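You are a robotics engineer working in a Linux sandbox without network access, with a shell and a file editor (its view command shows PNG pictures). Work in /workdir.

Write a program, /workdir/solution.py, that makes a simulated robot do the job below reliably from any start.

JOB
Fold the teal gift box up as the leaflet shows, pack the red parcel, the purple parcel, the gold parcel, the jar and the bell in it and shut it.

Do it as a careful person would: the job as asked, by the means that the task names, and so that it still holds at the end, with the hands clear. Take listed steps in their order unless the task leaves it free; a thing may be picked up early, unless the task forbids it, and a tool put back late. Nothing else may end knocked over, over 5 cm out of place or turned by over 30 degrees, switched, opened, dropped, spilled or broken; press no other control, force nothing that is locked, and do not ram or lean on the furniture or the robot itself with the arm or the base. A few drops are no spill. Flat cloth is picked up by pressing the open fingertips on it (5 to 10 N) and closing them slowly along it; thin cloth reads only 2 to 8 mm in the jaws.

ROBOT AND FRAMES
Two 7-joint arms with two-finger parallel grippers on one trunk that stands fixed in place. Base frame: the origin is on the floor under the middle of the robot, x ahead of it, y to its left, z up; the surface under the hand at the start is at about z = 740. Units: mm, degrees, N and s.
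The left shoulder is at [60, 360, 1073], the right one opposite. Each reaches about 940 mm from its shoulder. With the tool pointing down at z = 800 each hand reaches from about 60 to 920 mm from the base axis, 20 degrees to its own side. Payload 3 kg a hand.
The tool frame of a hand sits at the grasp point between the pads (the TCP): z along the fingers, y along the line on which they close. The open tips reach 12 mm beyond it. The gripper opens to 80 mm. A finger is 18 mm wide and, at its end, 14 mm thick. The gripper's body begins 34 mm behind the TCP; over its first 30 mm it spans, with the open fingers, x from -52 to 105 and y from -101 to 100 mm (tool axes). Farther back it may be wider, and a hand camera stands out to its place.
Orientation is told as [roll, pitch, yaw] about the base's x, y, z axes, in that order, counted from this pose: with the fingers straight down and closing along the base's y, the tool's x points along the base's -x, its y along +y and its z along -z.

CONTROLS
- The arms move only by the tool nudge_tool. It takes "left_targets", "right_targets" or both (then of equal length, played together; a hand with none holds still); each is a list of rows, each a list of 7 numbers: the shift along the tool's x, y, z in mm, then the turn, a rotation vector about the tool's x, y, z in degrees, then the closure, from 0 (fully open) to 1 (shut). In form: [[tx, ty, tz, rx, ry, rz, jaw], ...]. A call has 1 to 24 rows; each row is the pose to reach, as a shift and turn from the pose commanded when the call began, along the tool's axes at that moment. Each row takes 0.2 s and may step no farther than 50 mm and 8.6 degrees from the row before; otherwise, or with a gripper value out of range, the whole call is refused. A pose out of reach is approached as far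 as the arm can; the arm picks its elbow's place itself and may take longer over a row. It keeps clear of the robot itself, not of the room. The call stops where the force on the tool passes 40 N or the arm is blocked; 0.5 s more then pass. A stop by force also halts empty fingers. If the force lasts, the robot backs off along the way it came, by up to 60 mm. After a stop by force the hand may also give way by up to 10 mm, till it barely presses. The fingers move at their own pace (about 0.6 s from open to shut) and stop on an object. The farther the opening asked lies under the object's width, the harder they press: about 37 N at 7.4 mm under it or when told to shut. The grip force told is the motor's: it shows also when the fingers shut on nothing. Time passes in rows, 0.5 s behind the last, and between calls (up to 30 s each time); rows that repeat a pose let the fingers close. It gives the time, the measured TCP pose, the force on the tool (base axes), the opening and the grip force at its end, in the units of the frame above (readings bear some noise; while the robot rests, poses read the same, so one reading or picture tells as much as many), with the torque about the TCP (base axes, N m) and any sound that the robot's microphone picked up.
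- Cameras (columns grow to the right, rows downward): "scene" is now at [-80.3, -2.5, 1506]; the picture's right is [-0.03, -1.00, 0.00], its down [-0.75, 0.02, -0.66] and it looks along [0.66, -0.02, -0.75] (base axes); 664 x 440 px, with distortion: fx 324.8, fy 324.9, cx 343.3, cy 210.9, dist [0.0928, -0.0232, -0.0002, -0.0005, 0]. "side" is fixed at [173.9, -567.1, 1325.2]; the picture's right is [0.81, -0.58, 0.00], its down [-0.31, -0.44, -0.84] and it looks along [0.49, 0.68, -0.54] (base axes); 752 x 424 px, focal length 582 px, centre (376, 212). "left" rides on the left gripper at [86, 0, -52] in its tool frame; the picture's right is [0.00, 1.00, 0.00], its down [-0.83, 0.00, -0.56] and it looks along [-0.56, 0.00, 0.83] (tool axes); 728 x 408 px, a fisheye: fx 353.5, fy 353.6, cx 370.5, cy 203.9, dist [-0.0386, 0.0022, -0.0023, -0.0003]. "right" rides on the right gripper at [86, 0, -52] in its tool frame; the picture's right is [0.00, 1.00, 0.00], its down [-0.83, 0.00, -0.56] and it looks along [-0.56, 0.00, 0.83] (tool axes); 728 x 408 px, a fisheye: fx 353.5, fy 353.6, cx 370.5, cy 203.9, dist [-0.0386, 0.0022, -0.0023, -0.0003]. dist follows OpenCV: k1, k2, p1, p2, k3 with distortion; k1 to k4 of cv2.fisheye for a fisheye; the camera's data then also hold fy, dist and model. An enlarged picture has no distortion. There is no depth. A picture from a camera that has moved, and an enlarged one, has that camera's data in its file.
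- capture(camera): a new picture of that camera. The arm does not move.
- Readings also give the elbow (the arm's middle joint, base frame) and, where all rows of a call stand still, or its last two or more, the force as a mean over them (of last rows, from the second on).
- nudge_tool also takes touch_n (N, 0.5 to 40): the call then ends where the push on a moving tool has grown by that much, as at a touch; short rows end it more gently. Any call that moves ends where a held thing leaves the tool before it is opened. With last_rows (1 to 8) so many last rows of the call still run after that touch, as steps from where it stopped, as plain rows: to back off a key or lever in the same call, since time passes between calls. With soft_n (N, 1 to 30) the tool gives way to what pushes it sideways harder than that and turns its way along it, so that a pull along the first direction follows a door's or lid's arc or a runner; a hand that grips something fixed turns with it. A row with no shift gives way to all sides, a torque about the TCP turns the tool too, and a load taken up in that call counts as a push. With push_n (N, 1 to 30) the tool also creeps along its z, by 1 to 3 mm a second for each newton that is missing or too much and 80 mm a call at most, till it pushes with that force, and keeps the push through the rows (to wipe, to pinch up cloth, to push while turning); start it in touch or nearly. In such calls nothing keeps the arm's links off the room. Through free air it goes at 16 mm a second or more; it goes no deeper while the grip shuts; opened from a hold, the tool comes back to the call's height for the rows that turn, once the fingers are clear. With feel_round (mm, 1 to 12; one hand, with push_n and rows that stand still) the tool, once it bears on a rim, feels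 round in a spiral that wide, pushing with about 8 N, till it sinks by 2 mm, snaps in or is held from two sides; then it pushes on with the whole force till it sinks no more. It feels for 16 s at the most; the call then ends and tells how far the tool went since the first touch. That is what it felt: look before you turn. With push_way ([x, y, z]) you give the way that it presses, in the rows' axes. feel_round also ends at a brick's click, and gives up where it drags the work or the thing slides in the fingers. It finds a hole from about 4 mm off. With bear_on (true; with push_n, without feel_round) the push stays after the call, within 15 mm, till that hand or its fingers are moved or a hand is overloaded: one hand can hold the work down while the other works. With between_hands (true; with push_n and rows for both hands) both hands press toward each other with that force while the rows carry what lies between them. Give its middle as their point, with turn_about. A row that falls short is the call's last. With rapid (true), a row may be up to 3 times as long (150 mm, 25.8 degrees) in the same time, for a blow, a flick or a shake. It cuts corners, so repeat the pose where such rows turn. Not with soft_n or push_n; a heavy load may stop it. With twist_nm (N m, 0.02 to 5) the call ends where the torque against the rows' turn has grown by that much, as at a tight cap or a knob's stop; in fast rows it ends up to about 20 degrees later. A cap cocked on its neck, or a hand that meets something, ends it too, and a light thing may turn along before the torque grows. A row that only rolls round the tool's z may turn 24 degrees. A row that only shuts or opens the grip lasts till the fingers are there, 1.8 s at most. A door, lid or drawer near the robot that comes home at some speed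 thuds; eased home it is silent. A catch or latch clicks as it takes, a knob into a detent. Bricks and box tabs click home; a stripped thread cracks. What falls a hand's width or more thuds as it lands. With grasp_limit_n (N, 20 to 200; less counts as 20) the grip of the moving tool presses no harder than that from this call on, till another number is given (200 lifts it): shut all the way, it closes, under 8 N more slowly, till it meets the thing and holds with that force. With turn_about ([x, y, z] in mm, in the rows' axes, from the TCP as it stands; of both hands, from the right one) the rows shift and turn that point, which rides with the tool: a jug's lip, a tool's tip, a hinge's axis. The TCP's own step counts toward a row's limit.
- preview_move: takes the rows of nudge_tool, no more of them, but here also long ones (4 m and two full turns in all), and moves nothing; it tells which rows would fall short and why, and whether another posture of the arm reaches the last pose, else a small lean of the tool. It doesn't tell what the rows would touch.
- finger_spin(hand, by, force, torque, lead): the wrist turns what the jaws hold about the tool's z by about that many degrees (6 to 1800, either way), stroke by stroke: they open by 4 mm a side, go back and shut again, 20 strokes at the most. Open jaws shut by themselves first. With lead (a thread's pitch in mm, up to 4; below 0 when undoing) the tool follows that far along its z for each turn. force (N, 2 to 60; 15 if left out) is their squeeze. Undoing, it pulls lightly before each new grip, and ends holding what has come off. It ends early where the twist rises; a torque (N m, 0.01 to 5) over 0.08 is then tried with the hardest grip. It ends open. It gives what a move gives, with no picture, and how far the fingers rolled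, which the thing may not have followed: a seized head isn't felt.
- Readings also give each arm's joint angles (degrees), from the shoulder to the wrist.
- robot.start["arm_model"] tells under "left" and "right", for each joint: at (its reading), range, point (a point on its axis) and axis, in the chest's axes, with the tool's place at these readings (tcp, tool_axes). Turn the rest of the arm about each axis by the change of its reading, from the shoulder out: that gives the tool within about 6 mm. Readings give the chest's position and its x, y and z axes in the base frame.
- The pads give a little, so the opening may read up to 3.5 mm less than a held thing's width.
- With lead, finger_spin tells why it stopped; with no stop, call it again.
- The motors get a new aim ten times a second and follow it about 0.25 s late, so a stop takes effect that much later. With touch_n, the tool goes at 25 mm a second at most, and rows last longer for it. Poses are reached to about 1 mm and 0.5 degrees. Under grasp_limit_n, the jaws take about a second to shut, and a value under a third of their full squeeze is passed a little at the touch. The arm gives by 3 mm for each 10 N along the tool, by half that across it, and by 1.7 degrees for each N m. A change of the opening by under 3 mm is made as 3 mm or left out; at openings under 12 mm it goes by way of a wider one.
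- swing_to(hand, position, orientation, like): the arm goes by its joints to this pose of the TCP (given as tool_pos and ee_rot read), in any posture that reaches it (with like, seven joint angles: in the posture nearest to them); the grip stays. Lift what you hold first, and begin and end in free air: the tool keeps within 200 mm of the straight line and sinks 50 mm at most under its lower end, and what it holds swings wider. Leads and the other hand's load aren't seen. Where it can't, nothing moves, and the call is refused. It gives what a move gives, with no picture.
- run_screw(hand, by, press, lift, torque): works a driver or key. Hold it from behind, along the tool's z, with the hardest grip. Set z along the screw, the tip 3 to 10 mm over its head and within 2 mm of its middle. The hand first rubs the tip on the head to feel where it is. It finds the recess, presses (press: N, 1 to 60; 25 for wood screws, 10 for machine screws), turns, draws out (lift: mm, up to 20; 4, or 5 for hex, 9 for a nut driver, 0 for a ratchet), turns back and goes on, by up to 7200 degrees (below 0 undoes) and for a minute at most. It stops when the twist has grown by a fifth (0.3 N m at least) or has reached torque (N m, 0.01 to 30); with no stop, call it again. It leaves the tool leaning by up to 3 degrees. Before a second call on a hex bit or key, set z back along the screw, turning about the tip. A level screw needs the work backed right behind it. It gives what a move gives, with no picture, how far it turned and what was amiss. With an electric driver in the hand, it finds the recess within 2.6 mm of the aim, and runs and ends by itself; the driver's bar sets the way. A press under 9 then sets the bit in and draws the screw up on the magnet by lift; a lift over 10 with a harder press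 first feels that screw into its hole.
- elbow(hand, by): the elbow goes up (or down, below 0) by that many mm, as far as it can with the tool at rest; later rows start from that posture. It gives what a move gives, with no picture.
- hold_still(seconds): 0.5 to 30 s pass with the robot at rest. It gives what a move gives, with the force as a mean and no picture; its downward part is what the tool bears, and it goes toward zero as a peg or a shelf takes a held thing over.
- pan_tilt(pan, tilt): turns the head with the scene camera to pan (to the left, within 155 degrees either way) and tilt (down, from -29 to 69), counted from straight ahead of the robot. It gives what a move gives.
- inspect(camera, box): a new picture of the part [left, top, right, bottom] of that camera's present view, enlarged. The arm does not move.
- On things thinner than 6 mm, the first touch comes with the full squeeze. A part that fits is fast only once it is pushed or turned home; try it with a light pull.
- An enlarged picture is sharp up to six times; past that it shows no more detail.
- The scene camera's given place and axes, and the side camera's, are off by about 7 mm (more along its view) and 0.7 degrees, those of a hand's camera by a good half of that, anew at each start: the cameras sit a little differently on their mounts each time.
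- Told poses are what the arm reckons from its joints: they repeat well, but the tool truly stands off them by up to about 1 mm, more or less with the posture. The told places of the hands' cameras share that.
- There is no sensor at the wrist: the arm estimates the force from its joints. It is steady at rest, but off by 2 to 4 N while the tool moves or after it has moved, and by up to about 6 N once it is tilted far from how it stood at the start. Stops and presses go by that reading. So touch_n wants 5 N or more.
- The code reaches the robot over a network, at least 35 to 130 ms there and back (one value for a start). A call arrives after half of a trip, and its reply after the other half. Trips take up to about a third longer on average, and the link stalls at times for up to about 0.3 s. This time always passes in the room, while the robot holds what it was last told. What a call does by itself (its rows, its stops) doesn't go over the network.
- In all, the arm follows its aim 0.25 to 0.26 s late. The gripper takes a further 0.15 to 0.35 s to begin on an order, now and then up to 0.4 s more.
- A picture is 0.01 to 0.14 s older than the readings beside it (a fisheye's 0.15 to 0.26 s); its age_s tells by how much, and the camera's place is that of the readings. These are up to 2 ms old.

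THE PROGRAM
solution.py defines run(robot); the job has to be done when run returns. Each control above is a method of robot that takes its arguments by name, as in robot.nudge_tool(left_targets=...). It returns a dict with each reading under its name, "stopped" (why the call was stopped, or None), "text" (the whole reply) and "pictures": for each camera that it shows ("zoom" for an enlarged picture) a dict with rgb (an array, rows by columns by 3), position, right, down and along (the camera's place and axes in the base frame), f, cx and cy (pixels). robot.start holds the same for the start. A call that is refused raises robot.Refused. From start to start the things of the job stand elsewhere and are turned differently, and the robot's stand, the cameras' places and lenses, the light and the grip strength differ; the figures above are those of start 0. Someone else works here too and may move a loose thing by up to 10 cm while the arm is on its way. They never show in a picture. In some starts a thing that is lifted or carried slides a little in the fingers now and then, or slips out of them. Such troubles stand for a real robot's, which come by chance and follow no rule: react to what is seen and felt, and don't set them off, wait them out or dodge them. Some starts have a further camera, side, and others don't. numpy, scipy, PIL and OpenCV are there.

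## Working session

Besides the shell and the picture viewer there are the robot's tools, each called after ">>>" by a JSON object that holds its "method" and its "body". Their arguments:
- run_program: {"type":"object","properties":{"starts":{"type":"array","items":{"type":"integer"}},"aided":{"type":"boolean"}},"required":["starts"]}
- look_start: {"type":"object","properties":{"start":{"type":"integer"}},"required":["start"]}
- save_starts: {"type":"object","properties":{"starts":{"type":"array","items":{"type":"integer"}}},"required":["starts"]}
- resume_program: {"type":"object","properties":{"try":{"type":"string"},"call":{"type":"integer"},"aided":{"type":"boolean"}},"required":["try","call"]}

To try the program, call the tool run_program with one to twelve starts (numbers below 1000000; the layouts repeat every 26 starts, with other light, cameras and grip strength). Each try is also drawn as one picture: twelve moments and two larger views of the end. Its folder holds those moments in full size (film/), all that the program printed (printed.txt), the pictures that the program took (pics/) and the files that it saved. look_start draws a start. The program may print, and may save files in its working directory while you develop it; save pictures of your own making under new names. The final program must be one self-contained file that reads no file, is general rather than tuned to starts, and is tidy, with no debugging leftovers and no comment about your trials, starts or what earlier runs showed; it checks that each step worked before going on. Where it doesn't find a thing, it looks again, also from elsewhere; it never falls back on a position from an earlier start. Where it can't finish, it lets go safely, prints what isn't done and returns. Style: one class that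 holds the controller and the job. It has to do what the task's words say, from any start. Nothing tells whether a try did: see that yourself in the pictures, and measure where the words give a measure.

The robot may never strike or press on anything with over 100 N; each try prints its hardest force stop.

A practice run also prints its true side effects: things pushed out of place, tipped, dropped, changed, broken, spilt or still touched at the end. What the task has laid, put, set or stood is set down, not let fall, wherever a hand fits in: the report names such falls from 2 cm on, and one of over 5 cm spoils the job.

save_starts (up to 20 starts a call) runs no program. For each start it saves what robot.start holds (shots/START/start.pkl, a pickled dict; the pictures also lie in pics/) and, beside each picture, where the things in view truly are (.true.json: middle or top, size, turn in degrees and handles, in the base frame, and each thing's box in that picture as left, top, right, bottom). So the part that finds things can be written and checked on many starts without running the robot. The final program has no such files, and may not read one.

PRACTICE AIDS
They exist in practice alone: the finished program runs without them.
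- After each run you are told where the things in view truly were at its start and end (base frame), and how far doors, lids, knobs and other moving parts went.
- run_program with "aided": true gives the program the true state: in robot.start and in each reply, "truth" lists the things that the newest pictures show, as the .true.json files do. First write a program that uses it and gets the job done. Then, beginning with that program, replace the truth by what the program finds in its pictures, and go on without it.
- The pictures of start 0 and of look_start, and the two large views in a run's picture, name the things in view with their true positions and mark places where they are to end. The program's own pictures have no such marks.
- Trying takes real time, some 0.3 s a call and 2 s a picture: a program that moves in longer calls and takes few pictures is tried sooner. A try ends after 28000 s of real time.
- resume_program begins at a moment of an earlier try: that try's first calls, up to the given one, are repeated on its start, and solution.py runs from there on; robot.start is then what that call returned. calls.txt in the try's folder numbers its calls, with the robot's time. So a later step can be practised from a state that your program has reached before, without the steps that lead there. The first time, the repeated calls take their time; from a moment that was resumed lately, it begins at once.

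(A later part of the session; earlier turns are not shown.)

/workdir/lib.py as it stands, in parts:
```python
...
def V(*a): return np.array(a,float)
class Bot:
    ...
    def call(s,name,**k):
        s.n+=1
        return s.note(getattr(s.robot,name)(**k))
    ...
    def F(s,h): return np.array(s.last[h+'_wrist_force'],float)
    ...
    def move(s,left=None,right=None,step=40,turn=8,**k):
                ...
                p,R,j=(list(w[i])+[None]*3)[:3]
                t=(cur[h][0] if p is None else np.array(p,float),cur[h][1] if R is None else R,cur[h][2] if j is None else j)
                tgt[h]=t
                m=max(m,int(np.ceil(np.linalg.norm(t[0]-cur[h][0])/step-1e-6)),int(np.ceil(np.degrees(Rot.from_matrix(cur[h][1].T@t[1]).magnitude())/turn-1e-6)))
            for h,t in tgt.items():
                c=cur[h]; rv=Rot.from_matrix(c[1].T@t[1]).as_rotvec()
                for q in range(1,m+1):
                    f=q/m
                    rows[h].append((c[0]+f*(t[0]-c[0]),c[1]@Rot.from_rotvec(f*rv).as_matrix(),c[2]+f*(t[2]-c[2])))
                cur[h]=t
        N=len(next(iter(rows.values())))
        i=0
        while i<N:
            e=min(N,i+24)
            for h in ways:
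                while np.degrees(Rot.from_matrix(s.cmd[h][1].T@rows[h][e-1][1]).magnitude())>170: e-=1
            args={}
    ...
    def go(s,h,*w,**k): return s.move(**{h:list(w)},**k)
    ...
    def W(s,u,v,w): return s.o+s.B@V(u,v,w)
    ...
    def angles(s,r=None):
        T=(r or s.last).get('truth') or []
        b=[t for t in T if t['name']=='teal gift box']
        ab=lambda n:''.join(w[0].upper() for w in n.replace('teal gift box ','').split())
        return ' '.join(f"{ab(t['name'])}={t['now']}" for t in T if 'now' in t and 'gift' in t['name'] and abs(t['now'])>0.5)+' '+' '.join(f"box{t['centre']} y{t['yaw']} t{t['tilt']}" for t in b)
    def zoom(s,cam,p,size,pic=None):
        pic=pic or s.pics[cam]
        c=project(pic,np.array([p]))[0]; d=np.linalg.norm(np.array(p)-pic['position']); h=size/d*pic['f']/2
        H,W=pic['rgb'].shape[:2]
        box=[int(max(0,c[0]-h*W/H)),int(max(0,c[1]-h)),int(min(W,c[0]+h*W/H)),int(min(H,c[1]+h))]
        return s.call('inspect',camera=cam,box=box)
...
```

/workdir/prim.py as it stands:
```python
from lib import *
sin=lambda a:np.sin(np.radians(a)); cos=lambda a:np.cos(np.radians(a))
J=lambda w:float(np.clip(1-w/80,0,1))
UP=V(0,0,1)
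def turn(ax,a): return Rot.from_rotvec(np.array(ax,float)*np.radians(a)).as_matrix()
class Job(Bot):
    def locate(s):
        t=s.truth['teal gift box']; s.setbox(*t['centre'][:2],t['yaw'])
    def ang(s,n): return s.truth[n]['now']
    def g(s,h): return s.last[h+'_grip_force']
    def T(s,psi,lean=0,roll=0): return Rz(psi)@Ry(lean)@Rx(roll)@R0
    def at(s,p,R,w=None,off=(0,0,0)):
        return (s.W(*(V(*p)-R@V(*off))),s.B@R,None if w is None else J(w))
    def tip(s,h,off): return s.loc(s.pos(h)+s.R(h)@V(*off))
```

>>> {"method": "run_program", "body": {"starts": [0], "aided": true}}

```text
start 0: the program ran to its end; ended at 69 s after 33 calls; force stops 0; side effects: none; picture: runs/015_start0/film.png
truly, at the start (base frame, mm): teal gift box middle [568.0, 123.0, 741.0], turned 4.0 degrees; red parcel middle [501.0, -100.0, 757.0], turned 152.0 degrees; teal gift box inside top [568.0, 125.0, 743.0], turned 4.0 degrees; purple parcel middle [614.0, -102.0, 757.0], turned -93.0 degrees; gold parcel middle [708.0, -207.0, 757.0], turned -125.0 degrees; jar middle [551.0, -200.0, 756.0], turned 7.0 degrees; bell middle [725.0, -69.0, 757.0], turned 180.0 degrees; teal gift box right back ear middle [705.0, 229.0, 741.0], turned to 0.0 degrees (shut 90.0, open 0.0); red saddle middle [598.0, -345.0, 760.0], turned -5.0 degrees; teal gift box back wall middle [561.0, 220.0, 741.0], turned to -0.0 degrees (shut 90.0, open 0.0); teal gift box right lid wing middle [688.0, 323.0, 741.0], turned to 0.0 degrees (shut 90.0, open 0.0); teal gift box lid middle [555.0, 311.0, 741.0], turned to 0.0 degrees (shut 90.0, open 0.0); teal gift box right side middle [712.0, 133.0, 741.0], turned to 0.0 degrees (shut 90.0, open 0.0); wooden elephant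 middle [714.0, -452.0, 791.0], turned -86.0 degrees; red wheel with axle middle [598.0, -470.0, 768.0], turned -69.0 degrees; yellow seat middle [503.0, -345.0, 751.0], turned 3.0 degrees
truly, at the end (base frame, mm): teal gift box middle [572.0, 129.0, 742.0], turned 5.0 degrees; red parcel middle [501.0, -100.0, 757.0], turned 152.0 degrees; teal gift box inside top [572.0, 130.0, 743.0], turned 5.0 degrees; purple parcel middle [614.0, -102.0, 757.0], turned -93.0 degrees; gold parcel middle [708.0, -207.0, 757.0], turned -125.0 degrees; jar middle [551.0, -200.0, 756.0], turned 7.0 degrees; bell middle [725.0, -69.0, 757.0], turned 180.0 degrees; teal gift box right side middle [716.0, 141.0, 744.0], turned to 6.9 degrees (shut 90.0, open 0.0); teal gift box left front ear middle [437.0, 17.0, 742.0], turned to 0.1 degrees (shut 90.0, open 0.0); teal gift box left side middle [428.0, 116.0, 742.0], turned to 0.2 degrees (shut 90.0, open 0.0); teal gift box right back ear middle [707.0, 237.0, 744.0], turned to 0.1 degrees (shut 90.0, open 0.0); teal gift box back wall middle [564.0, 225.0, 742.0], turned to -0.0 degrees (shut 90.0, open 0.0); teal gift box front wall middle [580.0, 32.0, 742.0], turned to 0.1 degrees (shut 90.0, open 0.0); teal gift box wall top middle [582.0, 6.0, 742.0], turned to 0.1 degrees (shut 90.0, open 0.0); teal gift box right front ear middle [724.0, 42.0, 744.0], turned to 0.1 degrees (shut 90.0, open 0.0); teal gift box left back ear middle [421.0, 212.0, 742.0], turned to 0.2 degrees (shut 90.0, open 0.0)
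truly, parts that move: teal gift box right back ear turns from 90 (shut) to 0 (open) degrees: 0 at the start, 0 to 0.1 on the way, 0.1 at the end; teal gift box back wall turns from 90 (shut) to 0 (open) degrees: -0 at the start, -0.7 to -0 on the way, -0 at the end; teal gift box right lid wing turns from 90 (shut) to 0 (open) degrees: 0 at the start, 0 to 0.5 on the way, 0.5 at the end; teal gift box lid turns from 90 (shut) to 0 (open) degrees: 0 at the start, 0 to 0 on the way, 0 at the end; teal gift box right side turns from 90 (shut) to 0 (open) degrees: 0 at the start, 0 to 11.5 on the way, 6.9 at the end; teal gift box left side turns from 90 (shut) to 0 (open) degrees: 0 at the start, -0.3 to 4.3 on the way, 0.2 at the end; teal gift box left front ear turns from 90 (shut) to 0 (open) degrees: -0 at the start, -0 to 0.1 on the way, 0.1 at the end; teal gift box front wall turns from 90 (shut) to 0 (open) degrees: -0 at the start, -0 to 0.1 on the way, 0.1 at the end
3] [-152.9  -51.4   32. ]
#13 rel: l [133.6  49.2  44.9] F[-0.8  0.7  1.1] w80.1 | r [-133.9  -48.    45.1] F[ 1.2  0.6 -1.6] w80.1 || RS=11.5 box[575.0, 127.0, 742.0] y5.0 t0
     tips [172.9  52.5  30. ] [-173.2  -51.4   30.2]
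#15 top 60: l [106.   48.9  44.4] F[ 0.   0.7 -0.6] w80.1 | r [-105.3  -48.4   44.7] F[ 0.4  2.3 -2.8] w80.1 || RS=8.2 box[570.0, 128.0, 742.0] y5.0 t0
     tips [146.   52.2  31.5] [-145.3  -51.7   31.7]
#16 rel: l [126.2  49.   17.6] F[ 0.5 -2.   2.6] w79.8 | r [-125.2  -48.4   17.2] F[ 2.3 -0.9  0.1] w80.1 ||  box[571.0, 128.0, 741.0] y5.0 t0
#18 top 90: l [83.1 49.4 52. ] F[ 0.4 -0.8  0.4] w80.1 | r [-82.7 -48.6  51.5] F[-0.1  0.7 -1.4] w80.1 || RS=7.5 box[570.0, 128.0, 742.0] y5.0 t0
     tips [123.2  52.8  39.1] [-122.7  -52.    38.5]
#19 rel: l [123.4  49.   24.6] F[-0.4  1.3  0.5] w80.1 | r [-123.2  -48.3   24.1] F[ 1.2  0.6 -2.5] w80.1 || RS=7.5 box[570.0, 128.0, 742.0] y5.0 t0
#21 top 105: l [74.  49.  50.9] F[1.  0.1 0.6] w80.1 | r [-73.9 -48.9  50.2] F[-1.1  1.3 -0.6] w80.1 || RS=7.3 box[569.0, 128.0, 741.0] y5.0 t0
     tips [114.   52.3  38. ] [-113.9  -52.2   37.2]
#22 rel: l [120.9  48.9  28.6] F[ 0.5 -0.3  1.3] w80.1 | r [-120.7  -48.4   28.9] F[ 1.1  0.1 -2.3] w80.1 || RS=7.3 box[569.0, 128.0, 741.0] y5.0 t0
#24 top 120: l [64.3 48.5 47.4] F[ 1.3 -0.7  0.1] w80.1 | r [-63.7 -49.   47. ] F[-0.2  0.7 -0.4] w80.1 || RS=7.2 box[569.0, 128.0, 742.0] y5.0 t0
     tips [104.4  51.8  34.5] [-103.7  -52.4   34. ]
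#25 held: l [64.6 48.5 47.4] F[ 1.3 -0.6  0.1] w80.1 | r [-63.9 -49.   47. ] F[ 0.   0.6 -0.4] w80.1 || RS=7.2 box[569.0, 128.0, 742.0] y5.0 t0
     tips [104.7  51.9  34.5] [-103.9  -52.3   34. ]
#26 rel: l [118.2  48.5  32.9] F[ 0.1 -1.   1.9] w80.1 | r [-118.6  -48.4   32.8] F[ 0.4  0.2 -2. ] w80.1 || RS=7.2 box[569.0, 128.0, 742.0] y5.0 t0
#28 top 135: l [56.7 49.3 42. ] F[ 0.7 -1.2  0.7] w80.1 | r [-55.7 -48.5  42.1] F[ 0.1 -0.9 -2.6] w80.1 || RS=7.0 box[570.0, 128.0, 741.0] y5.0 t0
     tips [96.7 52.6 29.1] [-95.7 -52.   29.1]
#29 rel: l [115.5  48.4  36.6] F[-0.3  0.4  0.4] w80.1 | r [-115.6  -48.8   36.2] F[ 2.1  1.2 -1.2] w80.1 || RS=7.0 box[570.0, 128.0, 741.0] y5.0 t0
#31 top 150: l [50.5 48.6 34.7] F[-0.1 -0.9  0. ] w80.1 | r [-50.7 -48.7  34.6] F[1.5 0.1 0. ] w80.1 || RS=6.9 box[572.0, 129.0, 742.0] y5.0 t0
     tips [90.5 51.9 21.8] [-90.7 -52.1  21.6]
#32 rel: l [112.   48.9  40.2] F[-1.3 -1.1  1. ] w80.1 | r [-112.2  -48.5   39.7] F[ 3.2  1.2 -0.8] w80.1 || RS=6.9 box[572.0, 129.0, 742.0] y5.0 t0
```

```bash
cd /workdir; ./p | cut -c1-260
```

```text
/workdir/runs/015_start0
#3 above: l [132.1  49.   17.9] F[ 0.3 -1.7  0.8] w80.1 | r [-131.8  -48.1   18.4] F[ 1.1  0.6 -1.9] w80.1 ||  box[568.0, 123.0, 741.0] y4.0 t0
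     tips [171.5  52.3   3.1] [-171.1  -51.4    3.5]
#4 down: l [132.3  49.1  16.3] F[-3.6 -0.1  6.5] w79.5 | r [-131.9  -48.1   16.1] F[-0.3 -0.2  2.8] w80.1 ||  box[568.0, 123.0, 741.0] y4.0 t0
     tips [171.8  52.5   1.8] [-171.2  -51.4    1.3]
#5 hover: l [132.3  49.1  16.5] F[-2.  -0.6  3.6] w79.8 | r [-131.9  -48.1   16.1] F[0.  0.1 1.2] w80.1 ||  box[568.0, 123.0, 741.0] y4.0 t0
     tips [171.8  52.5   1.9] [-171.2  -51.4    1.3]
#6 squeeze: l [126.1  48.8  16.5] F[ 0.6 -0.   1.6] w80.1 | r [-127.2  -48.4   16.1] F[-2.   2.3 -0.5] w80.1 ||  box[567.0, 123.0, 742.0] y4.0 t0
     tips [165.6  52.1   1.9] [-166.6  -51.7    1.5]
#7 a9: l [126.3  49.7  22.5] F[ 3.8  0.7 -0.2] w80.1 | r [-126.2  -49.3   22.1] F[-2.8 -0.1 -1.5] w80.1 ||  box[568.0, 123.0, 747.0] y4.0 t1
     tips [165.6  53.1   7.7] [-165.6  -52.7    7.2]
#8 a18: l [125.5  50.1  29.6] F[ 6.2  2.  -0.3] w80.1 | r [-126.3  -48.8   28.2] F[-5.5 -3.1 -1.8] w80.1 || BW=-0.7 box[567.0, 124.0, 754.0] y4.0 t2
     tips [164.9  53.6  14.9] [-165.7  -52.3   13.4]
#9 a27: l [125.4  51.9  37.3] F[10.9  3.4 -0.6] w80.1 | r [-125.4  -48.8   33.8] F[-10.4  -4.8  -3.2] w80.1 || RS=0.7 LS=1.6 BW=-0.7 box[568.0, 125.0, 760.0] y5.0 t2
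     tips [164.9  55.5  22.8] [-164.8  -52.5   19.2]
#10 a36: l [124.4  53.1  44.5] F[19.2  7.  -1.3] w80.1 | r [-125.1  -49.9   38.1] F[-16.6  -6.3  -3.3] w80.1 || RS=2.4 LS=4.3 BW=-0.7 box[568.0, 124.0, 764.0] y5.0 t3
     tips [163.9  56.9  30.3] [-164.6  -53.7   23.8]
#11 a45: l [113.2  49.1  47. ] F[0.7 0.8 0.5] w80.1 | r [-113.5  -48.    46.8] F[-0.6 -1.7 -2.8] w80.1 || RS=11.5 box[575.0, 127.0, 742.0] y5.0 t0
     tips [152.6  52.5  32.3] [-152.9  -51.4   32. ]
#13 rel: l [133.6  49.2  44.9] F[-0.8  0.7  1.1] w80.1 | r [-133.9  -48.    45.1] F[ 1.2  0.6 -1.6] w80.1 || RS=11.5 box[575.0, 127.0, 742.0] y5.0 t0
     tips [172.9  52.5  30. ] [-173.2  -51.4   30.2]
#15 top 60: l [106.   48.9  44.4] F[ 0.   0.7 -0.6] w80.1 | r [-105.3  -48.4   44.7] F[ 0.4  2.3 -2.8] w80.1 || RS=8.2 box[570.0, 128.0, 742.0] y5.0 t0
     tips [146.   52.2  31.5] [-145.3  -51.7   31.7]
#16 rel: l [126.2  49.   17.6] F[ 0.5 -2.   2.6] w79.8 | r [-125.2  -48.4   17.2] F[ 2.3 -0.9  0.1] w80.1 ||  box[571.0, 128.0, 741.0] y5.0 t0
#18 top 90: l [83.1 49.4 52. ] F[ 0.4 -0.8  0.4] w80.1 | r [-82.7 -48.6  51.5] F[-0.1  0.7 -1.4] w80.1 || RS=7.5 box[570.0, 128.0, 742.0] y5.0 t0
     tips [123.2  52.8  39.1] [-122.7  -52.    38.5]
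#19 rel: l [123.4  49.   24.6] F[-0.4  1.3  0.5] w80.1 | r [-123.2  -48.3   24.1] F[ 1.2  0.6 -2.5] w80.1 || RS=7.5 box[570.0, 128.0, 742.0] y5.0 t0
#21 top 105: l [74.  49.  50.9] F[1.  0.1 0.6] w80.1 | r [-73.9 -48.9  50.2] F[-1.1  1.3 -0.6] w80.1 || RS=7.3 box[569.0, 128.0, 741.0] y5.0 t0
     tips [114.   52.3  38. ] [-113.9  -52.2   37.2]
#22 rel: l [120.9  48.9  28.6] F[ 0.5 -0.3  1.3] w80.1 | r [-120.7  -48.4   28.9] F[ 1.1  0.1 -2.3] w80.1 || RS=7.3 box[569.0, 128.0, 741.0] y5.0 t0
#24 top 120: l [64.3 48.5 47.4] F[ 1.3 -0.7  0.1] w80.1 | r [-63.7 -49.   47. ] F[-0.2  0.7 -0.4] w80.1 || RS=7.2 box[569.0, 128.0, 742.0] y5.0 t0
     tips [104.4  51.8  34.5] [-103.7  -52.4   34. ]
#25 held: l [64.6 48.5 47.4] F[ 1.3 -0.6  0.1] w80.1 | r [-63.9 -49.   47. ] F[ 0.   0.6 -0.4] w80.1 || RS=7.2 box[569.0, 128.0, 742.0] y5.0 t0
     tips [104.7  51.9  34.5] [-103.9  -52.3   34. ]
#26 rel: l [118.2  48.5  32.9] F[ 0.1 -1.   1.9] w80.1 | r [-118.6  -48.4   32.8] F[ 0.4  0.2 -2. ] w80.1 || RS=7.2 box[569.0, 128.0, 742.0] y5.0 t0
#28 top 135: l [56.7 49.3 42. ] F[ 0.7 -1.2  0.7] w80.1 | r [-55.7 -48.5  42.1] F[ 0.1 -0.9 -2.6] w80.1 || RS=7.0 box[570.0, 128.0, 741.0] y5.0 t0
     tips [96.7 52.6 29.1] [-95.7 -52.   29.1]
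#29 rel: l [115.5  48.4  36.6] F[-0.3  0.4  0.4] w80.1 | r [-115.6  -48.8   36.2] F[ 2.1  1.2 -1.2] w80.1 || RS=7.0 box[570.0, 128.0, 741.0] y5.0 t0
#31 top 150: l [50.5 48.6 34.7] F[-0.1 -0.9  0. ] w80.1 | r [-50.7 -48.7  34.6] F[1.5 0.1 0. ] w80.1 || RS=6.9 box[572.0, 129.0, 742.0] y5.0 t0
     tips [90.5 51.9 21.8] [-90.7 -52.1  21.6]
#32 rel: l [112.   48.9  40.2] F[-1.3 -1.1  1. ] w80.1 | r [-112.2  -48.5   39.7] F[ 3.2  1.2 -0.8] w80.1 || RS=6.9 box[572.0, 129.0, 742.0] y5.0 t0
```

```bash
cd /workdir; cat > solution.py <<'E'
import sys,os
sys.path.insert(0,'/workdir')
from prim import *
def run(robot):
    b=Job(robot); b.pics=robot.start['pictures']; b.locate()
    L=44.5; HH={'left':1,'right':-1}; lean=12
    def Rof(sg,roll): return turn((0,sg,0),roll)@b.T(-90*sg,-lean)
    def off(sg,w):
        R=Rof(sg,0); return V(9*np.sign(-R[2,0]),w/2*np.sign(R[0,1]*sg),12)
    def P(sg,r,z,w=80,roll=2.): return b.at((sg*(121.5+r),sg*52,z),Rof(sg,roll),w,off(sg,w))
    def both(f,**k): return b.move(**{h:f(sg) for h,sg in HH.items()},**k)
    def show(t,w=80):
        print(t,*[f"{b.tip(h,off(sg,w))} F{b.B.T@b.F(h)}" for h,sg in HH.items()],b.angles())
    both(lambda sg:[P(sg,L+4,120)]); both(lambda sg:[P(sg,L+4,15)]); both(lambda sg:[P(sg,L+4,0.3)],step=4); show('above')
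    c=6.0
    both(lambda sg:[P(sg,L-c,0.3)],step=2); show('squeeze')
    def arc(sg,a,c):
        z=1.5+L*sin(a)-1.2*cos(a); phi=np.degrees(np.arcsin((z-3+min(2,a/3))/94.5))
        if a>30: phi=14*(1-(a-30)/45)
        return P(sg,L*cos(a)+1.2*sin(a)-c,z,roll=-phi)
    for a0 in (0,9,18,27,36,45):
        both(lambda sg:[arc(sg,a,c*(1 if a<30 else 1-(a-30)/60)) for a in (a0+3,a0+6,a0+9)]); show(f'a{a0+9}')
    b.zoom('side',b.W(0,0,20),260)
    both(lambda sg:[P(sg,L+6,30)],step=5); show('rel')
    def push(sg,a):
        if a<90: return P(sg,L*cos(a)+1.5*sin(a),max(3,1.5+L*sin(a)-1.5*cos(a)-9),roll=0)
        r=L-9; return P(sg,r*cos(a)+1.5*sin(a),1.5+r*sin(a)-1.5*cos(a),roll=0)
    if min(b.ang('left side'),b.ang('right side'))<15: return
    for top in (70,90,105,120,135,150):
        a0=min(b.ang('left side'),b.ang('right side'))-15
        both(lambda sg:[push(sg,a0)],step=10)
        both(lambda sg:[push(sg,a) for a in np.linspace(a0,top,12)]); show(f'top {top}')
        if top==120: b.call('hold_still',seconds=10); show('held')
        both(lambda sg:[push(sg,a) for a in np.linspace(top,max(10,top*0.4-10),12)]); show('rel')
    b.call('hold_still',seconds=30); show('later')
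    b.zoom('side',b.W(0,0,20),260)
E
```

```text
(no output)
```

>>> {"method": "run_program", "body": {"starts": [0], "aided": true}}

```text
start 0: the program ran to its end; ended at 16 s after 12 calls; force stops 0; side effects: none; picture: runs/016_start0/film.png
truly, at the start (base frame, mm): teal gift box middle [568.0, 123.0, 741.0], turned 4.0 degrees; red parcel middle [501.0, -100.0, 757.0], turned 152.0 degrees; teal gift box inside top [568.0, 125.0, 743.0], turned 4.0 degrees; purple parcel middle [614.0, -102.0, 757.0], turned -93.0 degrees; gold parcel middle [708.0, -207.0, 757.0], turned -125.0 degrees; jar middle [551.0, -200.0, 756.0], turned 7.0 degrees; bell middle [725.0, -69.0, 757.0], turned 180.0 degrees; teal gift box right back ear middle [705.0, 229.0, 741.0], turned to 0.0 degrees (shut 90.0, open 0.0); red saddle middle [598.0, -345.0, 760.0], turned -5.0 degrees; teal gift box back wall middle [561.0, 220.0, 741.0], turned to -0.0 degrees (shut 90.0, open 0.0); teal gift box right lid wing middle [688.0, 323.0, 741.0], turned to 0.0 degrees (shut 90.0, open 0.0); teal gift box lid middle [555.0, 311.0, 741.0], turned to 0.0 degrees (shut 90.0, open 0.0); teal gift box right side middle [712.0, 133.0, 741.0], turned to 0.0 degrees (shut 90.0, open 0.0); wooden elephant middle [714.0, -452.0, 791.0], turned -86.0 degrees; red wheel with axle middle [598.0, -470.0, 768.0], turned -69.0 degrees; yellow seat middle [503.0, -345.0, 751.0], turned 3.0 degrees
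truly, at the end (base frame, mm): teal gift box middle [566.0, 124.0, 741.0], turned 5.0 degrees; red parcel middle [501.0, -100.0, 757.0], turned 152.0 degrees; teal gift box inside top [566.0, 125.0, 743.0], turned 5.0 degrees; purple parcel middle [614.0, -102.0, 757.0], turned -93.0 degrees; gold parcel middle [708.0, -207.0, 757.0], turned -125.0 degrees; jar middle [551.0, -200.0, 756.0], turned 7.0 degrees; bell middle [725.0, -69.0, 757.0], turned 180.0 degrees; teal gift box right side middle [710.0, 136.0, 742.0], turned to 0.1 degrees (shut 90.0, open 0.0); teal gift box left side middle [422.0, 111.0, 742.0], turned to 0.1 degrees (shut 90.0, open 0.0); teal gift box right back ear middle [701.0, 232.0, 742.0], turned to 0.0 degrees (shut 90.0, open 0.0); teal gift box left front ear middle [431.0, 12.0, 742.0], turned to 0.6 degrees (shut 90.0, open 0.0); teal gift box left back ear middle [414.0, 207.0, 742.0], turned to 0.0 degrees (shut 90.0, open 0.0); teal gift box right front ear middle [718.0, 38.0, 742.0], turned to 0.2 degrees (shut 90.0, open 0.0); teal gift box front wall middle [575.0, 27.0, 742.0], turned to 0.0 degrees (shut 90.0, open 0.0); teal gift box back wall middle [557.0, 220.0, 741.0], turned to -0.0 degrees (shut 90.0, open 0.0); teal gift box right lid wing middle [683.0, 326.0, 742.0], turned to 0.0 degrees (shut 90.0, open 0.0)
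truly, parts that move: teal gift box right back ear turns from 90 (shut) to 0 (open) degrees: 0 at the start, 0 to 0 on the way, 0 at the end; teal gift box back wall turns from 90 (shut) to 0 (open) degrees: -0 at the start, -0 to -0 on the way, -0 at the end; teal gift box right lid wing turns from 90 (shut) to 0 (open) degrees: 0 at the start, 0 to 0 on the way, 0 at the end; teal gift box lid turns from 90 (shut) to 0 (open) degrees: 0 at the start, 0 to 0 on the way, 0 at the end; teal gift box right side turns from 90 (shut) to 0 (open) degrees: 0 at the start, 0 to 11.1 on the way, 0.1 at the end; teal gift box left side turns from 90 (shut) to 0 (open) degrees: 0 at the start, 0 to 9.7 on the way, 0.1 at the end; teal gift box left front ear turns from 90 (shut) to 0 (open) degrees: -0 at the start, -0 to 0.6 on the way, 0.6 at the end; teal gift box front wall turns from 90 (shut) to 0 (open) degrees: -0 at the start, -0 to -0 on the way, 0 at the end
above [170.   52.4   1.4] F[-0.8 -1.   3.6] [-169.7  -51.9    1. ] F[1.4 0.6 0. ]  box[568.0, 123.0, 741.0] y4.0 t0
squeeze [164.8  55.9   2.8] F[12.2  2.9  0.9] [-165.   -52.5    0.8] F[-10.8  -1.4   3.4] RS=1.9 box[568.0, 125.0, 742.0] y5.0 t0
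a9 [164.4  55.6   9.8] F[12.   3.   0.5] [-164.3  -51.9    8.5] F[-10.9  -1.    4.4] LS=9.7 RS=11.1 box[568.0, 125.0, 741.0] y5.0 t0
a18 [158.9  53.   16. ] F[4.3 0.6 3.6] [-158.4  -51.7   15.8] F[-3.6 -0.4  3.3] LFE=0.6 box[565.0, 123.0, 741.0] y5.0 t0
a27 [156.6  53.1  22.9] F[1.9 0.9 1.6] [-156.5  -51.5   21.5] F[-3.4 -1.4  2. ] LFE=0.6 box[566.0, 124.0, 741.0] y5.0 t0
a36 [152.7  52.6  27. ] F[ 0.7  0.4 -0.2] [-152.8  -51.6   26.8] F[ 1.4 -0.1 -2.3] LFE=0.6 box[566.0, 124.0, 741.0] y5.0 t0
a45 [149.4  52.1  32.5] F[ 1.6  0.8 -1.8] [-149.3  -52.3   32. ] F[ 0.7  0.4 -3.6] LFE=0.6 box[566.0, 124.0, 741.0] y5.0 t0
a54 [145.3  52.4  37.3] F[ 0.4 -0.2 -0.8] [-144.9  -52.2   36.9] F[-0.7 -0.6 -4. ] LFE=0.6 box[566.0, 124.0, 741.0] y5.0 t0
rel [172.3  51.9  30.4] F[-1.1 -0.1  0.8] [-172.   -51.3   30.8] F[ 1.4  0.4 -1.5] LFE=0.6 box[566.0, 124.0, 741.0] y5.0 t0
```

```bash
cd /workdir; python3 - <<'E'
s=open('solution.py').read()
a=s.index("    both(lambda sg:[P(sg,L+4,120)])"); e=s.index("    def push(")
s=s[:a]+'''    def arc(sg,a,c):
        z=1.5+L*sin(a)-1.5*cos(a); phi=np.degrees(np.arcsin((z-3+min(2,a/3))/94.5))
        if a>30: phi=14*(1-(a-30)/45)
        return P(sg,L*cos(a)+1.2*sin(a)-c,z,roll=-phi)
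    both(lambda sg:[P(sg,L+4,120)])
    for c,zp in ((3.5,-2.5),(2.5,-2.5),(4.5,-4),(3.5,-4)):
        b.locate()
        both(lambda sg:[P(sg,L+3,15)]); both(lambda sg:[P(sg,L+3,zp)],step=4); show('above')
        both(lambda sg:[P(sg,L-c,zp),P(sg,L-c,zp),P(sg,L-c,0)],step=1.5); show('squeeze')
        for a0 in (0,9,18,27,36):
            both(lambda sg:[arc(sg,a,c) for a in (a0+3,a0+6,a0+9)]); show(f'a{a0+9}')
            if b.ang('left side')<3: break
        both(lambda sg:[P(sg,L+6,30)],step=5); show('rel')
        if b.ang('left side')>10: break
'''+s[e:]
open('solution.py','w').write(s)
E
cat > p <<'E'
#!/bin/bash
d=$(ls -d /workdir/runs/* | sort | tail -${1:-1}); for x in $d; do echo $x; cat $x/log.txt 2>/dev/null; grep -v -E "^(left_|right_|chest|head|time_s)" $x/printed.txt; done
E
cat >> lib.py <<'E'
def print(*a,**k):
    import builtins
    with open('log.txt','a') as f: builtins.print(*a,file=f)
E
sed -i 's/^def print(\*a,\*\*k):$/def print(*a,**k):\n    if not __import__("os").environ.get("ROBOT_DEV_LOG"): return __import__("builtins").print(*a,**k)/' lib.py
sed -i 's/^from prim import \*/os.environ["ROBOT_DEV_LOG"]="1"\nfrom prim import */' solution.py
```

```text
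(no output)
```

>>> {"method": "run_program", "body": {"starts": [0], "aided": true}}

```text
start 0: the program ran to its end; ended at 37 s after 23 calls; force stops 0; side effects: none; picture: runs/017_start0/film.png
truly, at the start (base frame, mm): teal gift box middle [568.0, 123.0, 741.0], turned 4.0 degrees; red parcel middle [501.0, -100.0, 757.0], turned 152.0 degrees; teal gift box inside top [568.0, 125.0, 743.0], turned 4.0 degrees; purple parcel middle [614.0, -102.0, 757.0], turned -93.0 degrees; gold parcel middle [708.0, -207.0, 757.0], turned -125.0 degrees; jar middle [551.0, -200.0, 756.0], turned 7.0 degrees; bell middle [725.0, -69.0, 757.0], turned 180.0 degrees; teal gift box right back ear middle [705.0, 229.0, 741.0], turned to 0.0 degrees (shut 90.0, open 0.0); red saddle middle [598.0, -345.0, 760.0], turned -5.0 degrees; teal gift box back wall middle [561.0, 220.0, 741.0], turned to -0.0 degrees (shut 90.0, open 0.0); teal gift box right lid wing middle [688.0, 323.0, 741.0], turned to 0.0 degrees (shut 90.0, open 0.0); teal gift box lid middle [555.0, 311.0, 741.0], turned to 0.0 degrees (shut 90.0, open 0.0); teal gift box right side middle [712.0, 133.0, 741.0], turned to 0.0 degrees (shut 90.0, open 0.0); wooden elephant middle [714.0, -452.0, 791.0], turned -86.0 degrees; red wheel with axle middle [598.0, -470.0, 768.0], turned -69.0 degrees; yellow seat middle [503.0, -345.0, 751.0], turned 3.0 degrees
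truly, at the end (base frame, mm): teal gift box middle [568.0, 126.0, 741.0], turned 7.0 degrees; red parcel middle [501.0, -100.0, 757.0], turned 152.0 degrees; teal gift box inside top [568.0, 128.0, 743.0], turned 7.0 degrees; purple parcel middle [614.0, -102.0, 757.0], turned -93.0 degrees; gold parcel middle [708.0, -207.0, 757.0], turned -125.0 degrees; jar middle [551.0, -200.0, 756.0], turned 7.0 degrees; bell middle [725.0, -69.0, 757.0], turned 180.0 degrees; teal gift box right side middle [711.0, 143.0, 742.0], turned to 0.1 degrees (shut 90.0, open 0.0); teal gift box left side middle [425.0, 110.0, 742.0], turned to 0.3 degrees (shut 90.0, open 0.0); teal gift box right back ear middle [700.0, 238.0, 742.0], turned to 0.0 degrees (shut 90.0, open 0.0); teal gift box left front ear middle [437.0, 11.0, 742.0], turned to 0.0 degrees (shut 90.0, open 0.0); teal gift box left back ear middle [414.0, 205.0, 742.0], turned to 0.1 degrees (shut 90.0, open 0.0); teal gift box right front ear middle [723.0, 44.0, 742.0], turned to 0.0 degrees (shut 90.0, open 0.0); teal gift box front wall middle [579.0, 30.0, 742.0], turned to 0.0 degrees (shut 90.0, open 0.0); teal gift box back wall middle [557.0, 222.0, 742.0], turned to 0.0 degrees (shut 90.0, open 0.0); teal gift box right lid wing middle [679.0, 332.0, 742.0], turned to 0.0 degrees (shut 90.0, open 0.0)
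truly, parts that move: teal gift box right back ear turns from 90 (shut) to 0 (open) degrees: 0 at the start, 0 to 0 on the way, 0 at the end; teal gift box back wall turns from 90 (shut) to 0 (open) degrees: -0 at the start, -0 to -0 on the way, 0 at the end; teal gift box right lid wing turns from 90 (shut) to 0 (open) degrees: 0 at the start, 0 to 0 on the way, 0 at the end; teal gift box lid turns from 90 (shut) to 0 (open) degrees: 0 at the start, 0 to 0 on the way, 0 at the end; teal gift box right side turns from 90 (shut) to 0 (open) degrees: 0 at the start, 0 to 10 on the way, 0.1 at the end; teal gift box left side turns from 90 (shut) to 0 (open) degrees: 0 at the start, 0 to 8.6 on the way, 0.3 at the end; teal gift box left front ear turns from 90 (shut) to 0 (open) degrees: -0 at the start, -0 to -0 on the way, 0 at the end; teal gift box front wall turns from 90 (shut) to 0 (open) degrees: -0 at the start, -0 to -0 on the way, 0 at the end
```

```bash
cd /workdir; ./p | cut -c1-260
```

```text
/workdir/runs/017_start0
above [169.4  52.    1.4] F[-2.3 -0.4  9.4] [-168.6  -52.     0.7] F[ 0.1 -2.5  7.2]  box[568.0, 123.0, 741.0] y4.0 t0
squeeze [165.8  54.    1.6] F[ 7.2  0.5 -0.4] [-165.2  -51.8    0.8] F[-8.3 -2.3  4. ]  box[568.0, 124.0, 741.0] y4.0 t0
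a9 [165.6  53.8   9.1] F[7.9 2.  1.3] [-164.4  -51.5    7.9] F[-7.5 -1.6  2.4] RS=9.1 LS=8.4 box[568.0, 124.0, 741.0] y4.0 t0
a18 [162.4  52.   15.5] F[3.8 2.2 1.6] [-162.   -51.1   15. ] F[-3.  -0.8  0.1]  box[568.0, 124.0, 741.0] y4.0 t0
rel [172.2  52.3  29.8] F[ 0.3 -0.6 -0.6] [-171.9  -52.    30.2] F[ 0.6  0.2 -4. ]  box[568.0, 124.0, 741.0] y4.0 t0
above [169.5  51.9   1.2] F[-2.2  2.1  8.8] [-168.6  -52.1    0.6] F[-0.9 -2.6  5.1]  box[568.0, 124.0, 741.0] y4.0 t0
squeeze [165.2  52.9   1.3] F[4.5 0.7 3.4] [-164.4  -51.4    0.8] F[-3.9 -1.2  1.6]  box[568.0, 125.0, 741.0] y5.0 t0
a9 [163.8  52.4   8.9] F[2.2 1.4 3.1] [-163.5  -51.2    8.5] F[-1.8  0.3  2.3] RS=0.8 box[568.0, 125.0, 741.0] y5.0 t0
rel [171.9  51.9  30.3] F[0.9 0.1 1.5] [-171.5  -51.5   29.5] F[ 1.2  0.4 -1.1] RS=0.8 box[568.0, 125.0, 742.0] y5.0 t0
above [169.6  52.1   1.2] F[-3.1  1.4  9.8] [-169.2  -51.5    0.8] F[-2.8 -4.  10.1] RS=0.8 box[568.0, 125.0, 741.0] y5.0 t0
squeeze [165.   54.    1.6] F[7.2 1.9 0.9] [-165.3  -51.1    0.7] F[-10.1  -1.3   4.6] RS=1.1 box[568.0, 126.0, 741.0] y6.0 t0
a9 [164.9  53.9   9.5] F[8.2 5.1 2.9] [-164.1  -52.1    8.2] F[-8.9 -3.2  4.6] LS=8.6 RS=10.0 box[568.0, 126.0, 741.0] y6.0 t0
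a18 [161.2  52.3  15.9] F[ 1.8 -0.3  2.8] [-160.   -51.6   15.6] F[-4.3  0.7  2.1]  box[568.0, 126.0, 741.0] y6.0 t0
rel [172.1  51.2  29.8] F[ 0.2 -0.6  1.3] [-171.9  -51.9   30.5] F[ 0.1  0.6 -2.4]  box[568.0, 125.0, 742.0] y6.0 t0
above [170.2  52.    1.1] F[-4.3  2.2 10.6] [-168.5  -52.     0.8] F[-2.  -2.2  8.5]  box[568.0, 125.0, 741.0] y6.0 t0
squeeze [165.6  52.8   1.6] F[6.4 1.9 0. ] [-165.2  -51.5    0.9] F[-8.6 -0.7  2.7]  box[568.0, 126.0, 741.0] y6.0 t0
a9 [163.7  52.4   9.1] F[3.8 2.4 5.6] [-163.5  -51.6    8.7] F[-4.2  1.1  1.7]  box[568.0, 126.0, 741.0] y7.0 t0
rel [172.1  51.5  29.9] F[ 0.9 -0.7  1.8] [-172.1  -51.8   30.2] F[ 0.8  0.3 -4.7]  box[568.0, 126.0, 741.0] y7.0 t0
```

```bash
cd /workdir
cat > solution.py <<'E'
import sys,os
sys.path.insert(0,'/workdir')
os.environ["ROBOT_DEV_LOG"]="1"
from prim import *
def run(robot):
    b=Job(robot); b.pics=robot.start['pictures']; b.locate()
    L=44.5; h='left'
    b.go('right',(V(500,-400,1050),))
    def Rof(sg,roll): return turn((0,sg,0),roll)@b.T(-90)
    def off(sg,w): return V(0,w/2*np.sign(Rof(sg,0)[0,1]*sg),12)
    def P(sg,r,z,w,roll,wc=None): return b.at((sg*(121.5+r),0,z),Rof(sg,roll),wc or w,off(sg,w))
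    def Q(sg,D,z,w,roll,wc=None): return b.at((sg*(121.5-D),0,z),Rof(sg,roll),wc or w,off(sg,-w-29))
    def show(t,sg):
        b.locate(); w=b.last[h+'_gripper_width']
        print(t,b.tip(h,off(sg,w)),b.tip(h,off(sg,-w-29)),f"F{b.B.T@b.F(h)} w{w} g{b.g(h)}",b.angles())
    for sg,n,w,zp in ((1,'right side',52,-8),(-1,'left side',66,-8)):
        b.locate(); o,B=b.o,b.B
        def fix(): b.o,b.B=o,B
        b.go(h,P(sg,L+4,100,w,3)); b.go(h,P(sg,L+4,12,w,3)); b.go(h,P(sg,L+4,1.5,w,3),step=4); show('above',sg); fix()
        b.go(h,P(sg,L-1,1.5,w,3),step=2); show('touch',sg); fix()
        b.go(h,P(sg,L-1,zp,w,2),step=3); show('press',sg); fix()
        b.go(h,(None,None,J(w-3.3)),(None,),(None,)); show('squeeze',sg); fix()
        D=w+14.5-L+1; w1=b.last[h+'_gripper_width']
        for ph in (3,6,9,12,15,18,21,24,27):
            b.go(h,Q(sg,D,zp+3,w,-ph,w-3.3),turn=1.5); show(f'ph{ph}',sg); fix()
            if ph>8 and b.ang(n)<3: break
        b.zoom('side',b.W(sg*140,0,20),160)
        b.go(h,Q(sg,D,8,w,-ph,w-3.3),Q(sg,D-5,12,w,-ph,w+10),Q(sg,D-10,60,w,0,w+10),step=5); show('rel',sg)
E
```

```text
(no output)
```

>>> {"method": "run_program", "body": {"starts": [0], "aided": true}}

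```text
start 0: the program ran to its end; ended at 40 s after 30 calls; force stops 0; side effects: none; picture: runs/018_start0/film.png
truly, at the start (base frame, mm): teal gift box middle [568.0, 123.0, 741.0], turned 4.0 degrees; red parcel middle [501.0, -100.0, 757.0], turned 152.0 degrees; teal gift box inside top [568.0, 125.0, 743.0], turned 4.0 degrees; purple parcel middle [614.0, -102.0, 757.0], turned -93.0 degrees; gold parcel middle [708.0, -207.0, 757.0], turned -125.0 degrees; jar middle [551.0, -200.0, 756.0], turned 7.0 degrees; bell middle [725.0, -69.0, 757.0], turned 180.0 degrees; teal gift box right back ear middle [705.0, 229.0, 741.0], turned to 0.0 degrees (shut 90.0, open 0.0); red saddle middle [598.0, -345.0, 760.0], turned -5.0 degrees; teal gift box back wall middle [561.0, 220.0, 741.0], turned to -0.0 degrees (shut 90.0, open 0.0); teal gift box right lid wing middle [688.0, 323.0, 741.0], turned to 0.0 degrees (shut 90.0, open 0.0); teal gift box lid middle [555.0, 311.0, 741.0], turned to 0.0 degrees (shut 90.0, open 0.0); teal gift box right side middle [712.0, 133.0, 741.0], turned to 0.0 degrees (shut 90.0, open 0.0); wooden elephant middle [714.0, -452.0, 791.0], turned -86.0 degrees; red wheel with axle middle [598.0, -470.0, 768.0], turned -69.0 degrees; yellow seat middle [503.0, -345.0, 751.0], turned 3.0 degrees
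truly, at the end (base frame, mm): teal gift box middle [571.0, 123.0, 741.0], turned 4.0 degrees; red parcel middle [501.0, -100.0, 757.0], turned 152.0 degrees; teal gift box inside top [571.0, 125.0, 743.0], turned 4.0 degrees; purple parcel middle [614.0, -102.0, 757.0], turned -93.0 degrees; gold parcel middle [708.0, -207.0, 757.0], turned -125.0 degrees; jar middle [551.0, -200.0, 756.0], turned 7.0 degrees; bell middle [725.0, -69.0, 757.0], turned 180.0 degrees; teal gift box left side middle [428.0, 113.0, 743.0], turned to 3.4 degrees (shut 90.0, open 0.0); teal gift box left back ear middle [421.0, 209.0, 743.0], turned to 0.0 degrees (shut 90.0, open 0.0); teal gift box left front ear middle [435.0, 14.0, 743.0], turned to 0.0 degrees (shut 90.0, open 0.0); teal gift box back wall middle [564.0, 220.0, 742.0], turned to 0.0 degrees (shut 90.0, open 0.0); teal gift box front wall middle [578.0, 27.0, 742.0], turned to 0.0 degrees (shut 90.0, open 0.0); teal gift box wall top middle [580.0, 1.0, 742.0], turned to -0.0 degrees (shut 90.0, open 0.0); teal gift box left lid wing middle [424.0, 304.0, 742.0], turned to 0.0 degrees (shut 90.0, open 0.0); teal gift box inner wall middle [582.0, -24.0, 742.0], turned to -0.0 degrees (shut 90.0, open 0.0); teal gift box lid middle [558.0, 311.0, 742.0], turned to -0.0 degrees (shut 90.0, open 0.0)
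truly, parts that move: teal gift box right back ear turns from 90 (shut) to 0 (open) degrees: 0 at the start, 0 to 0.1 on the way, 0.1 at the end; teal gift box back wall turns from 90 (shut) to 0 (open) degrees: -0 at the start, -0 to 0.1 on the way, 0 at the end; teal gift box right lid wing turns from 90 (shut) to 0 (open) degrees: 0 at the start, 0 to 0.1 on the way, 0.1 at the end; teal gift box lid turns from 90 (shut) to 0 (open) degrees: 0 at the start, 0 to 0 on the way, -0 at the end; teal gift box right side turns from 90 (shut) to 0 (open) degrees: 0 at the start, 0 to 12.4 on the way, 0 at the end; teal gift box right front ear turns from 90 (shut) to 0 (open) degrees: -0 at the start, -0 to -0 on the way, 0 at the end; teal gift box front wall turns from 90 (shut) to 0 (open) degrees: -0 at the start, -0 to -0 on the way, 0 at the end; teal gift box wall top turns from 90 (shut) to 0 (open) degrees: -0 at the start, -0 to -0 on the way, -0 at the end
```

```bash
cd /workdir; ./p | cut -c1-260
```

```text
/workdir/runs/018_start0
above [170.7   0.2   2. ] [104.1   0.1   5.4] F[1.  0.3 0.4] w52.1 g0.0  box[568.0, 123.0, 741.0] y4.0 t0
touch [166.1   0.    1.8] [99.9 -0.1  5.2] F[ 0.1 -0.3 -0.5] w51.8 g0.0  box[567.0, 123.0, 742.0] y4.0 t0
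press [167.3   0.    1.4] [100.3  -0.1   4. ] F[-3.7  2.9 15.4] w52.6 g2.1  box[567.0, 123.0, 741.0] y4.0 t0
squeeze [166.4  -0.2   1.5] [101.3  -0.2   4. ] F[-3.8  3.  15.8] w50.7 g7.1  box[567.0, 123.0, 741.0] y4.0 t0
ph3 [165.4   0.1   6. ] [100.6   0.    3.2] F[-1.2  3.4 15.9] w50.4 g6.7 RS=5.5 box[568.0, 123.0, 741.0] y4.0 t0
ph6 [165.   -0.    8.6] [100.7  -0.2   2.6] F[-1.1  2.  12.7] w50.1 g5.9 RS=8.9 box[568.0, 123.0, 741.0] y4.0 t0
ph9 [164.7   0.   11.6] [100.7  -0.1   2.3] F[-1.   1.9 11.6] w50.1 g4.4 RS=12.4 box[568.0, 123.0, 741.0] y4.0 t0
ph12 [162.8   0.2  15.1] [101.1  -0.    2.5] F[-1.1  2.7 11. ] w48.4 g0.2  box[568.0, 123.0, 741.0] y4.0 t0
rel [179.6   0.2  60. ] [103.5   0.3  60. ] F[-0.1 -1.   0.4] w61.6 g0.0  box[568.0, 123.0, 741.0] y4.0 t0
above [-169.3    0.8    1.3] [-90.2   0.6   5.7] F[ 1.2 -1.6  0.9] w64.7 g0.0  box[568.0, 123.0, 741.0] y4.0 t0
touch [-166.4    0.3    1.5] [-87.3   0.1   5.8] F[-1.8 -0.7  0.6] w64.7 g0.1  box[570.0, 123.0, 742.0] y4.0 t0
press [-166.1    0.2    0.8] [-86.9  -0.2   3.8] F[-5.4  5.7 25.5] w64.7 g0.3  box[570.0, 123.0, 741.0] y4.0 t0
squeeze [-166.     0.2    0.8] [-87.2  -0.2   3.8] F[-5.8  5.6 25.6] w64.4 g10.8  box[570.0, 123.0, 741.0] y4.0 t0
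ph3 [-166.    -0.2    5.8] [-87.8  -0.6   3.2] F[-4.1  1.2 17.8] w63.8 g9.1 LS=6.1 box[571.0, 123.0, 741.0] y4.0 t0
ph6 [-165.5   -0.3    8.7] [-87.6  -0.7   2.6] F[-5.9  0.5 16.5] w63.6 g7.2 LS=10.1 box[571.0, 123.0, 741.0] y4.0 t0
ph9 [-164.7   -0.6   12.2] [-87.6  -0.9   2.2] F[-6.   0.9 14.7] w63.3 g6.7 LS=14.4 box[571.0, 123.0, 741.0] y4.0 t0
ph12 [-163.7   -0.4   15.9] [-87.5  -0.8   1.8] F[-4.7  1.3 15.8] w63.0 g4.8 LS=19.1 box[571.0, 123.0, 741.0] y4.0 t0
ph15 [-160.7   -0.4   20. ] [-87.5  -0.8   2.3] F[-2.5  1.3 12. ] w60.8 g0.0 LS=3.4 box[571.0, 123.0, 741.0] y4.0 t0
ph18 [-161.5   -0.4   24.5] [-87.7  -0.7   2.1] F[-4.4  1.5 15.9] w62.7 g0.1 LS=3.4 box[571.0, 123.0, 741.0] y4.0 t0
ph21 [-160.2   -0.6   28.3] [-87.6  -0.8   2. ] F[-3.2  1.7 15.8] w62.7 g0.0 LS=3.4 box[571.0, 123.0, 741.0] y4.0 t0
ph24 [-158.5   -0.2   31.5] [-87.6  -0.7   1.8] F[-4.4  0.2 17.8] w62.4 g0.1 LS=3.4 box[571.0, 123.0, 741.0] y4.0 t0
ph27 [-156.6   -0.5   35.4] [-87.4  -0.7   1.8] F[-4.   0.4 17.6] w62.4 g0.0 LS=3.4 box[571.0, 123.0, 741.0] y4.0 t0
rel [-182.8    0.9   59.9] [-92.4   0.7  60.1] F[ 1.5 -0.7  1.4] w75.9 g0.0 LS=3.4 box[571.0, 123.0, 741.0] y4.0 t0
```

```bash
cd /workdir; sed -i 's/c\[2\]+f\*(t\[2\]-c\[2\])))/t[2]))/' lib.py
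cat >> prim.py <<'E'
    def rock(s,h,H,e,psi,L,a0,a1,w=70,name=None,zp=-8):
        H=V(*H); e=V(*e); ax=np.cross(UP,e); R1=s.T(psi); sy=np.sign(R1[:,1]@e)
        def outer(r,z,w,roll): return s.at(H+e*r+UP*z,turn(ax,roll)@R1,w,(0,sy*w/2,12))
        def inner(D,z,w,phi,wc): return s.at(H-e*D+UP*z,turn(ax,-phi)@R1,wc,(0,-sy*(w/2+14.5),12))
        wd=lambda:s.last[h+'_gripper_width']
        def show(t): print('  ',t,s.tip(h,(0,sy*wd()/2,12)),s.tip(h,(0,-sy*(wd()/2+14.5),12)),f"F{s.B.T@s.F(h)} w{wd()} g{s.g(h)}",s.angles())
        r0=L*cos(a0)+1.5*sin(a0); h0=max(1.5,1.5+L*sin(a0)-1.5*cos(a0))
        s.go(h,outer(r0+5,70,w,3)); s.go(h,outer(r0+5,12,w,3),step=20); s.go(h,outer(r0+5,1.5,w,3),step=4)
        s.go(h,outer(r0-1,1.5,w,3),outer(r0-1,zp,w,2),step=2.5); show('press')
        D=w+14.5-r0+1; wc=w; phi=0
        while True:
            if s.g(h)<8.5:
                wc-=3.2; s.go(h,(None,None,J(wc)),(None,),(None,)); show('sq')
                if s.g(h)<4: break
            if phi>=a1: break
            phi+=4; s.go(h,inner(D,zp+3,wd()-0.5,phi,wc),turn=2); show(f'ph{phi}')
        s.go(h,(None,None,J(wd()+3)),(None,),(None,)); show('open')
        w=wd(); s.go(h,inner(D,8,w,phi,w),inner(D,10,w,phi,w+14),inner(D-4,60,w,0,w+14),step=6); show('rel')
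E
cat > solution.py <<'E'
import sys,os
sys.path.insert(0,'/workdir')
os.environ["ROBOT_DEV_LOG"]="1"
from prim import *
def run(robot):
    b=Job(robot); b.pics=robot.start['pictures']; b.locate()
    L=44.5
    b.go('right',(V(500,-400,1050),))
    for sg,n in ((-1,'left side'),(1,'right side')):
        b.locate(); b.rock('left',(sg*121.5,0,0),(sg,0,0),-90,L,0,32,w=60 if sg>0 else 74)
    b.locate()
    if b.ang('right side')<15: return
    def push(a):
        if a<90: r,z=L*cos(a)+1.5*sin(a),max(3,1.5+L*sin(a)-1.5*cos(a)-9)
        else: r,z=(L-9)*cos(a)+1.5*sin(a),1.5+(L-9)*sin(a)-1.5*cos(a)
        R=b.T(-90,-12); return b.at((121.5+r,50,z),R,60,(0,30*np.sign(R[0,1]),12))
    a0=b.ang('right side')-20
    b.go('left',push(a0))
    R=b.T(60,-10)
    b.go('right',b.at((-30,-60,150),R,10)); b.go('right',b.at((-30,-60,25),R,10)); b.go('right',b.at((-30,-60,9),R,10),step=3); b.show('hold')
    for top in (70,90,105,120,135,150,165):
        b.go('left',*[push(a) for a in np.linspace(a0,top,12)]); b.show(f'top {top}')
        if top==120: b.call('hold_still',seconds=10); b.show('held')
        a0=max(10,top*0.4-10)
        b.go('left',*[push(a) for a in np.linspace(top,a0,12)]); b.show('rel')
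    b.call('hold_still',seconds=30); b.show('later')
E
```

```text
(no output)
```

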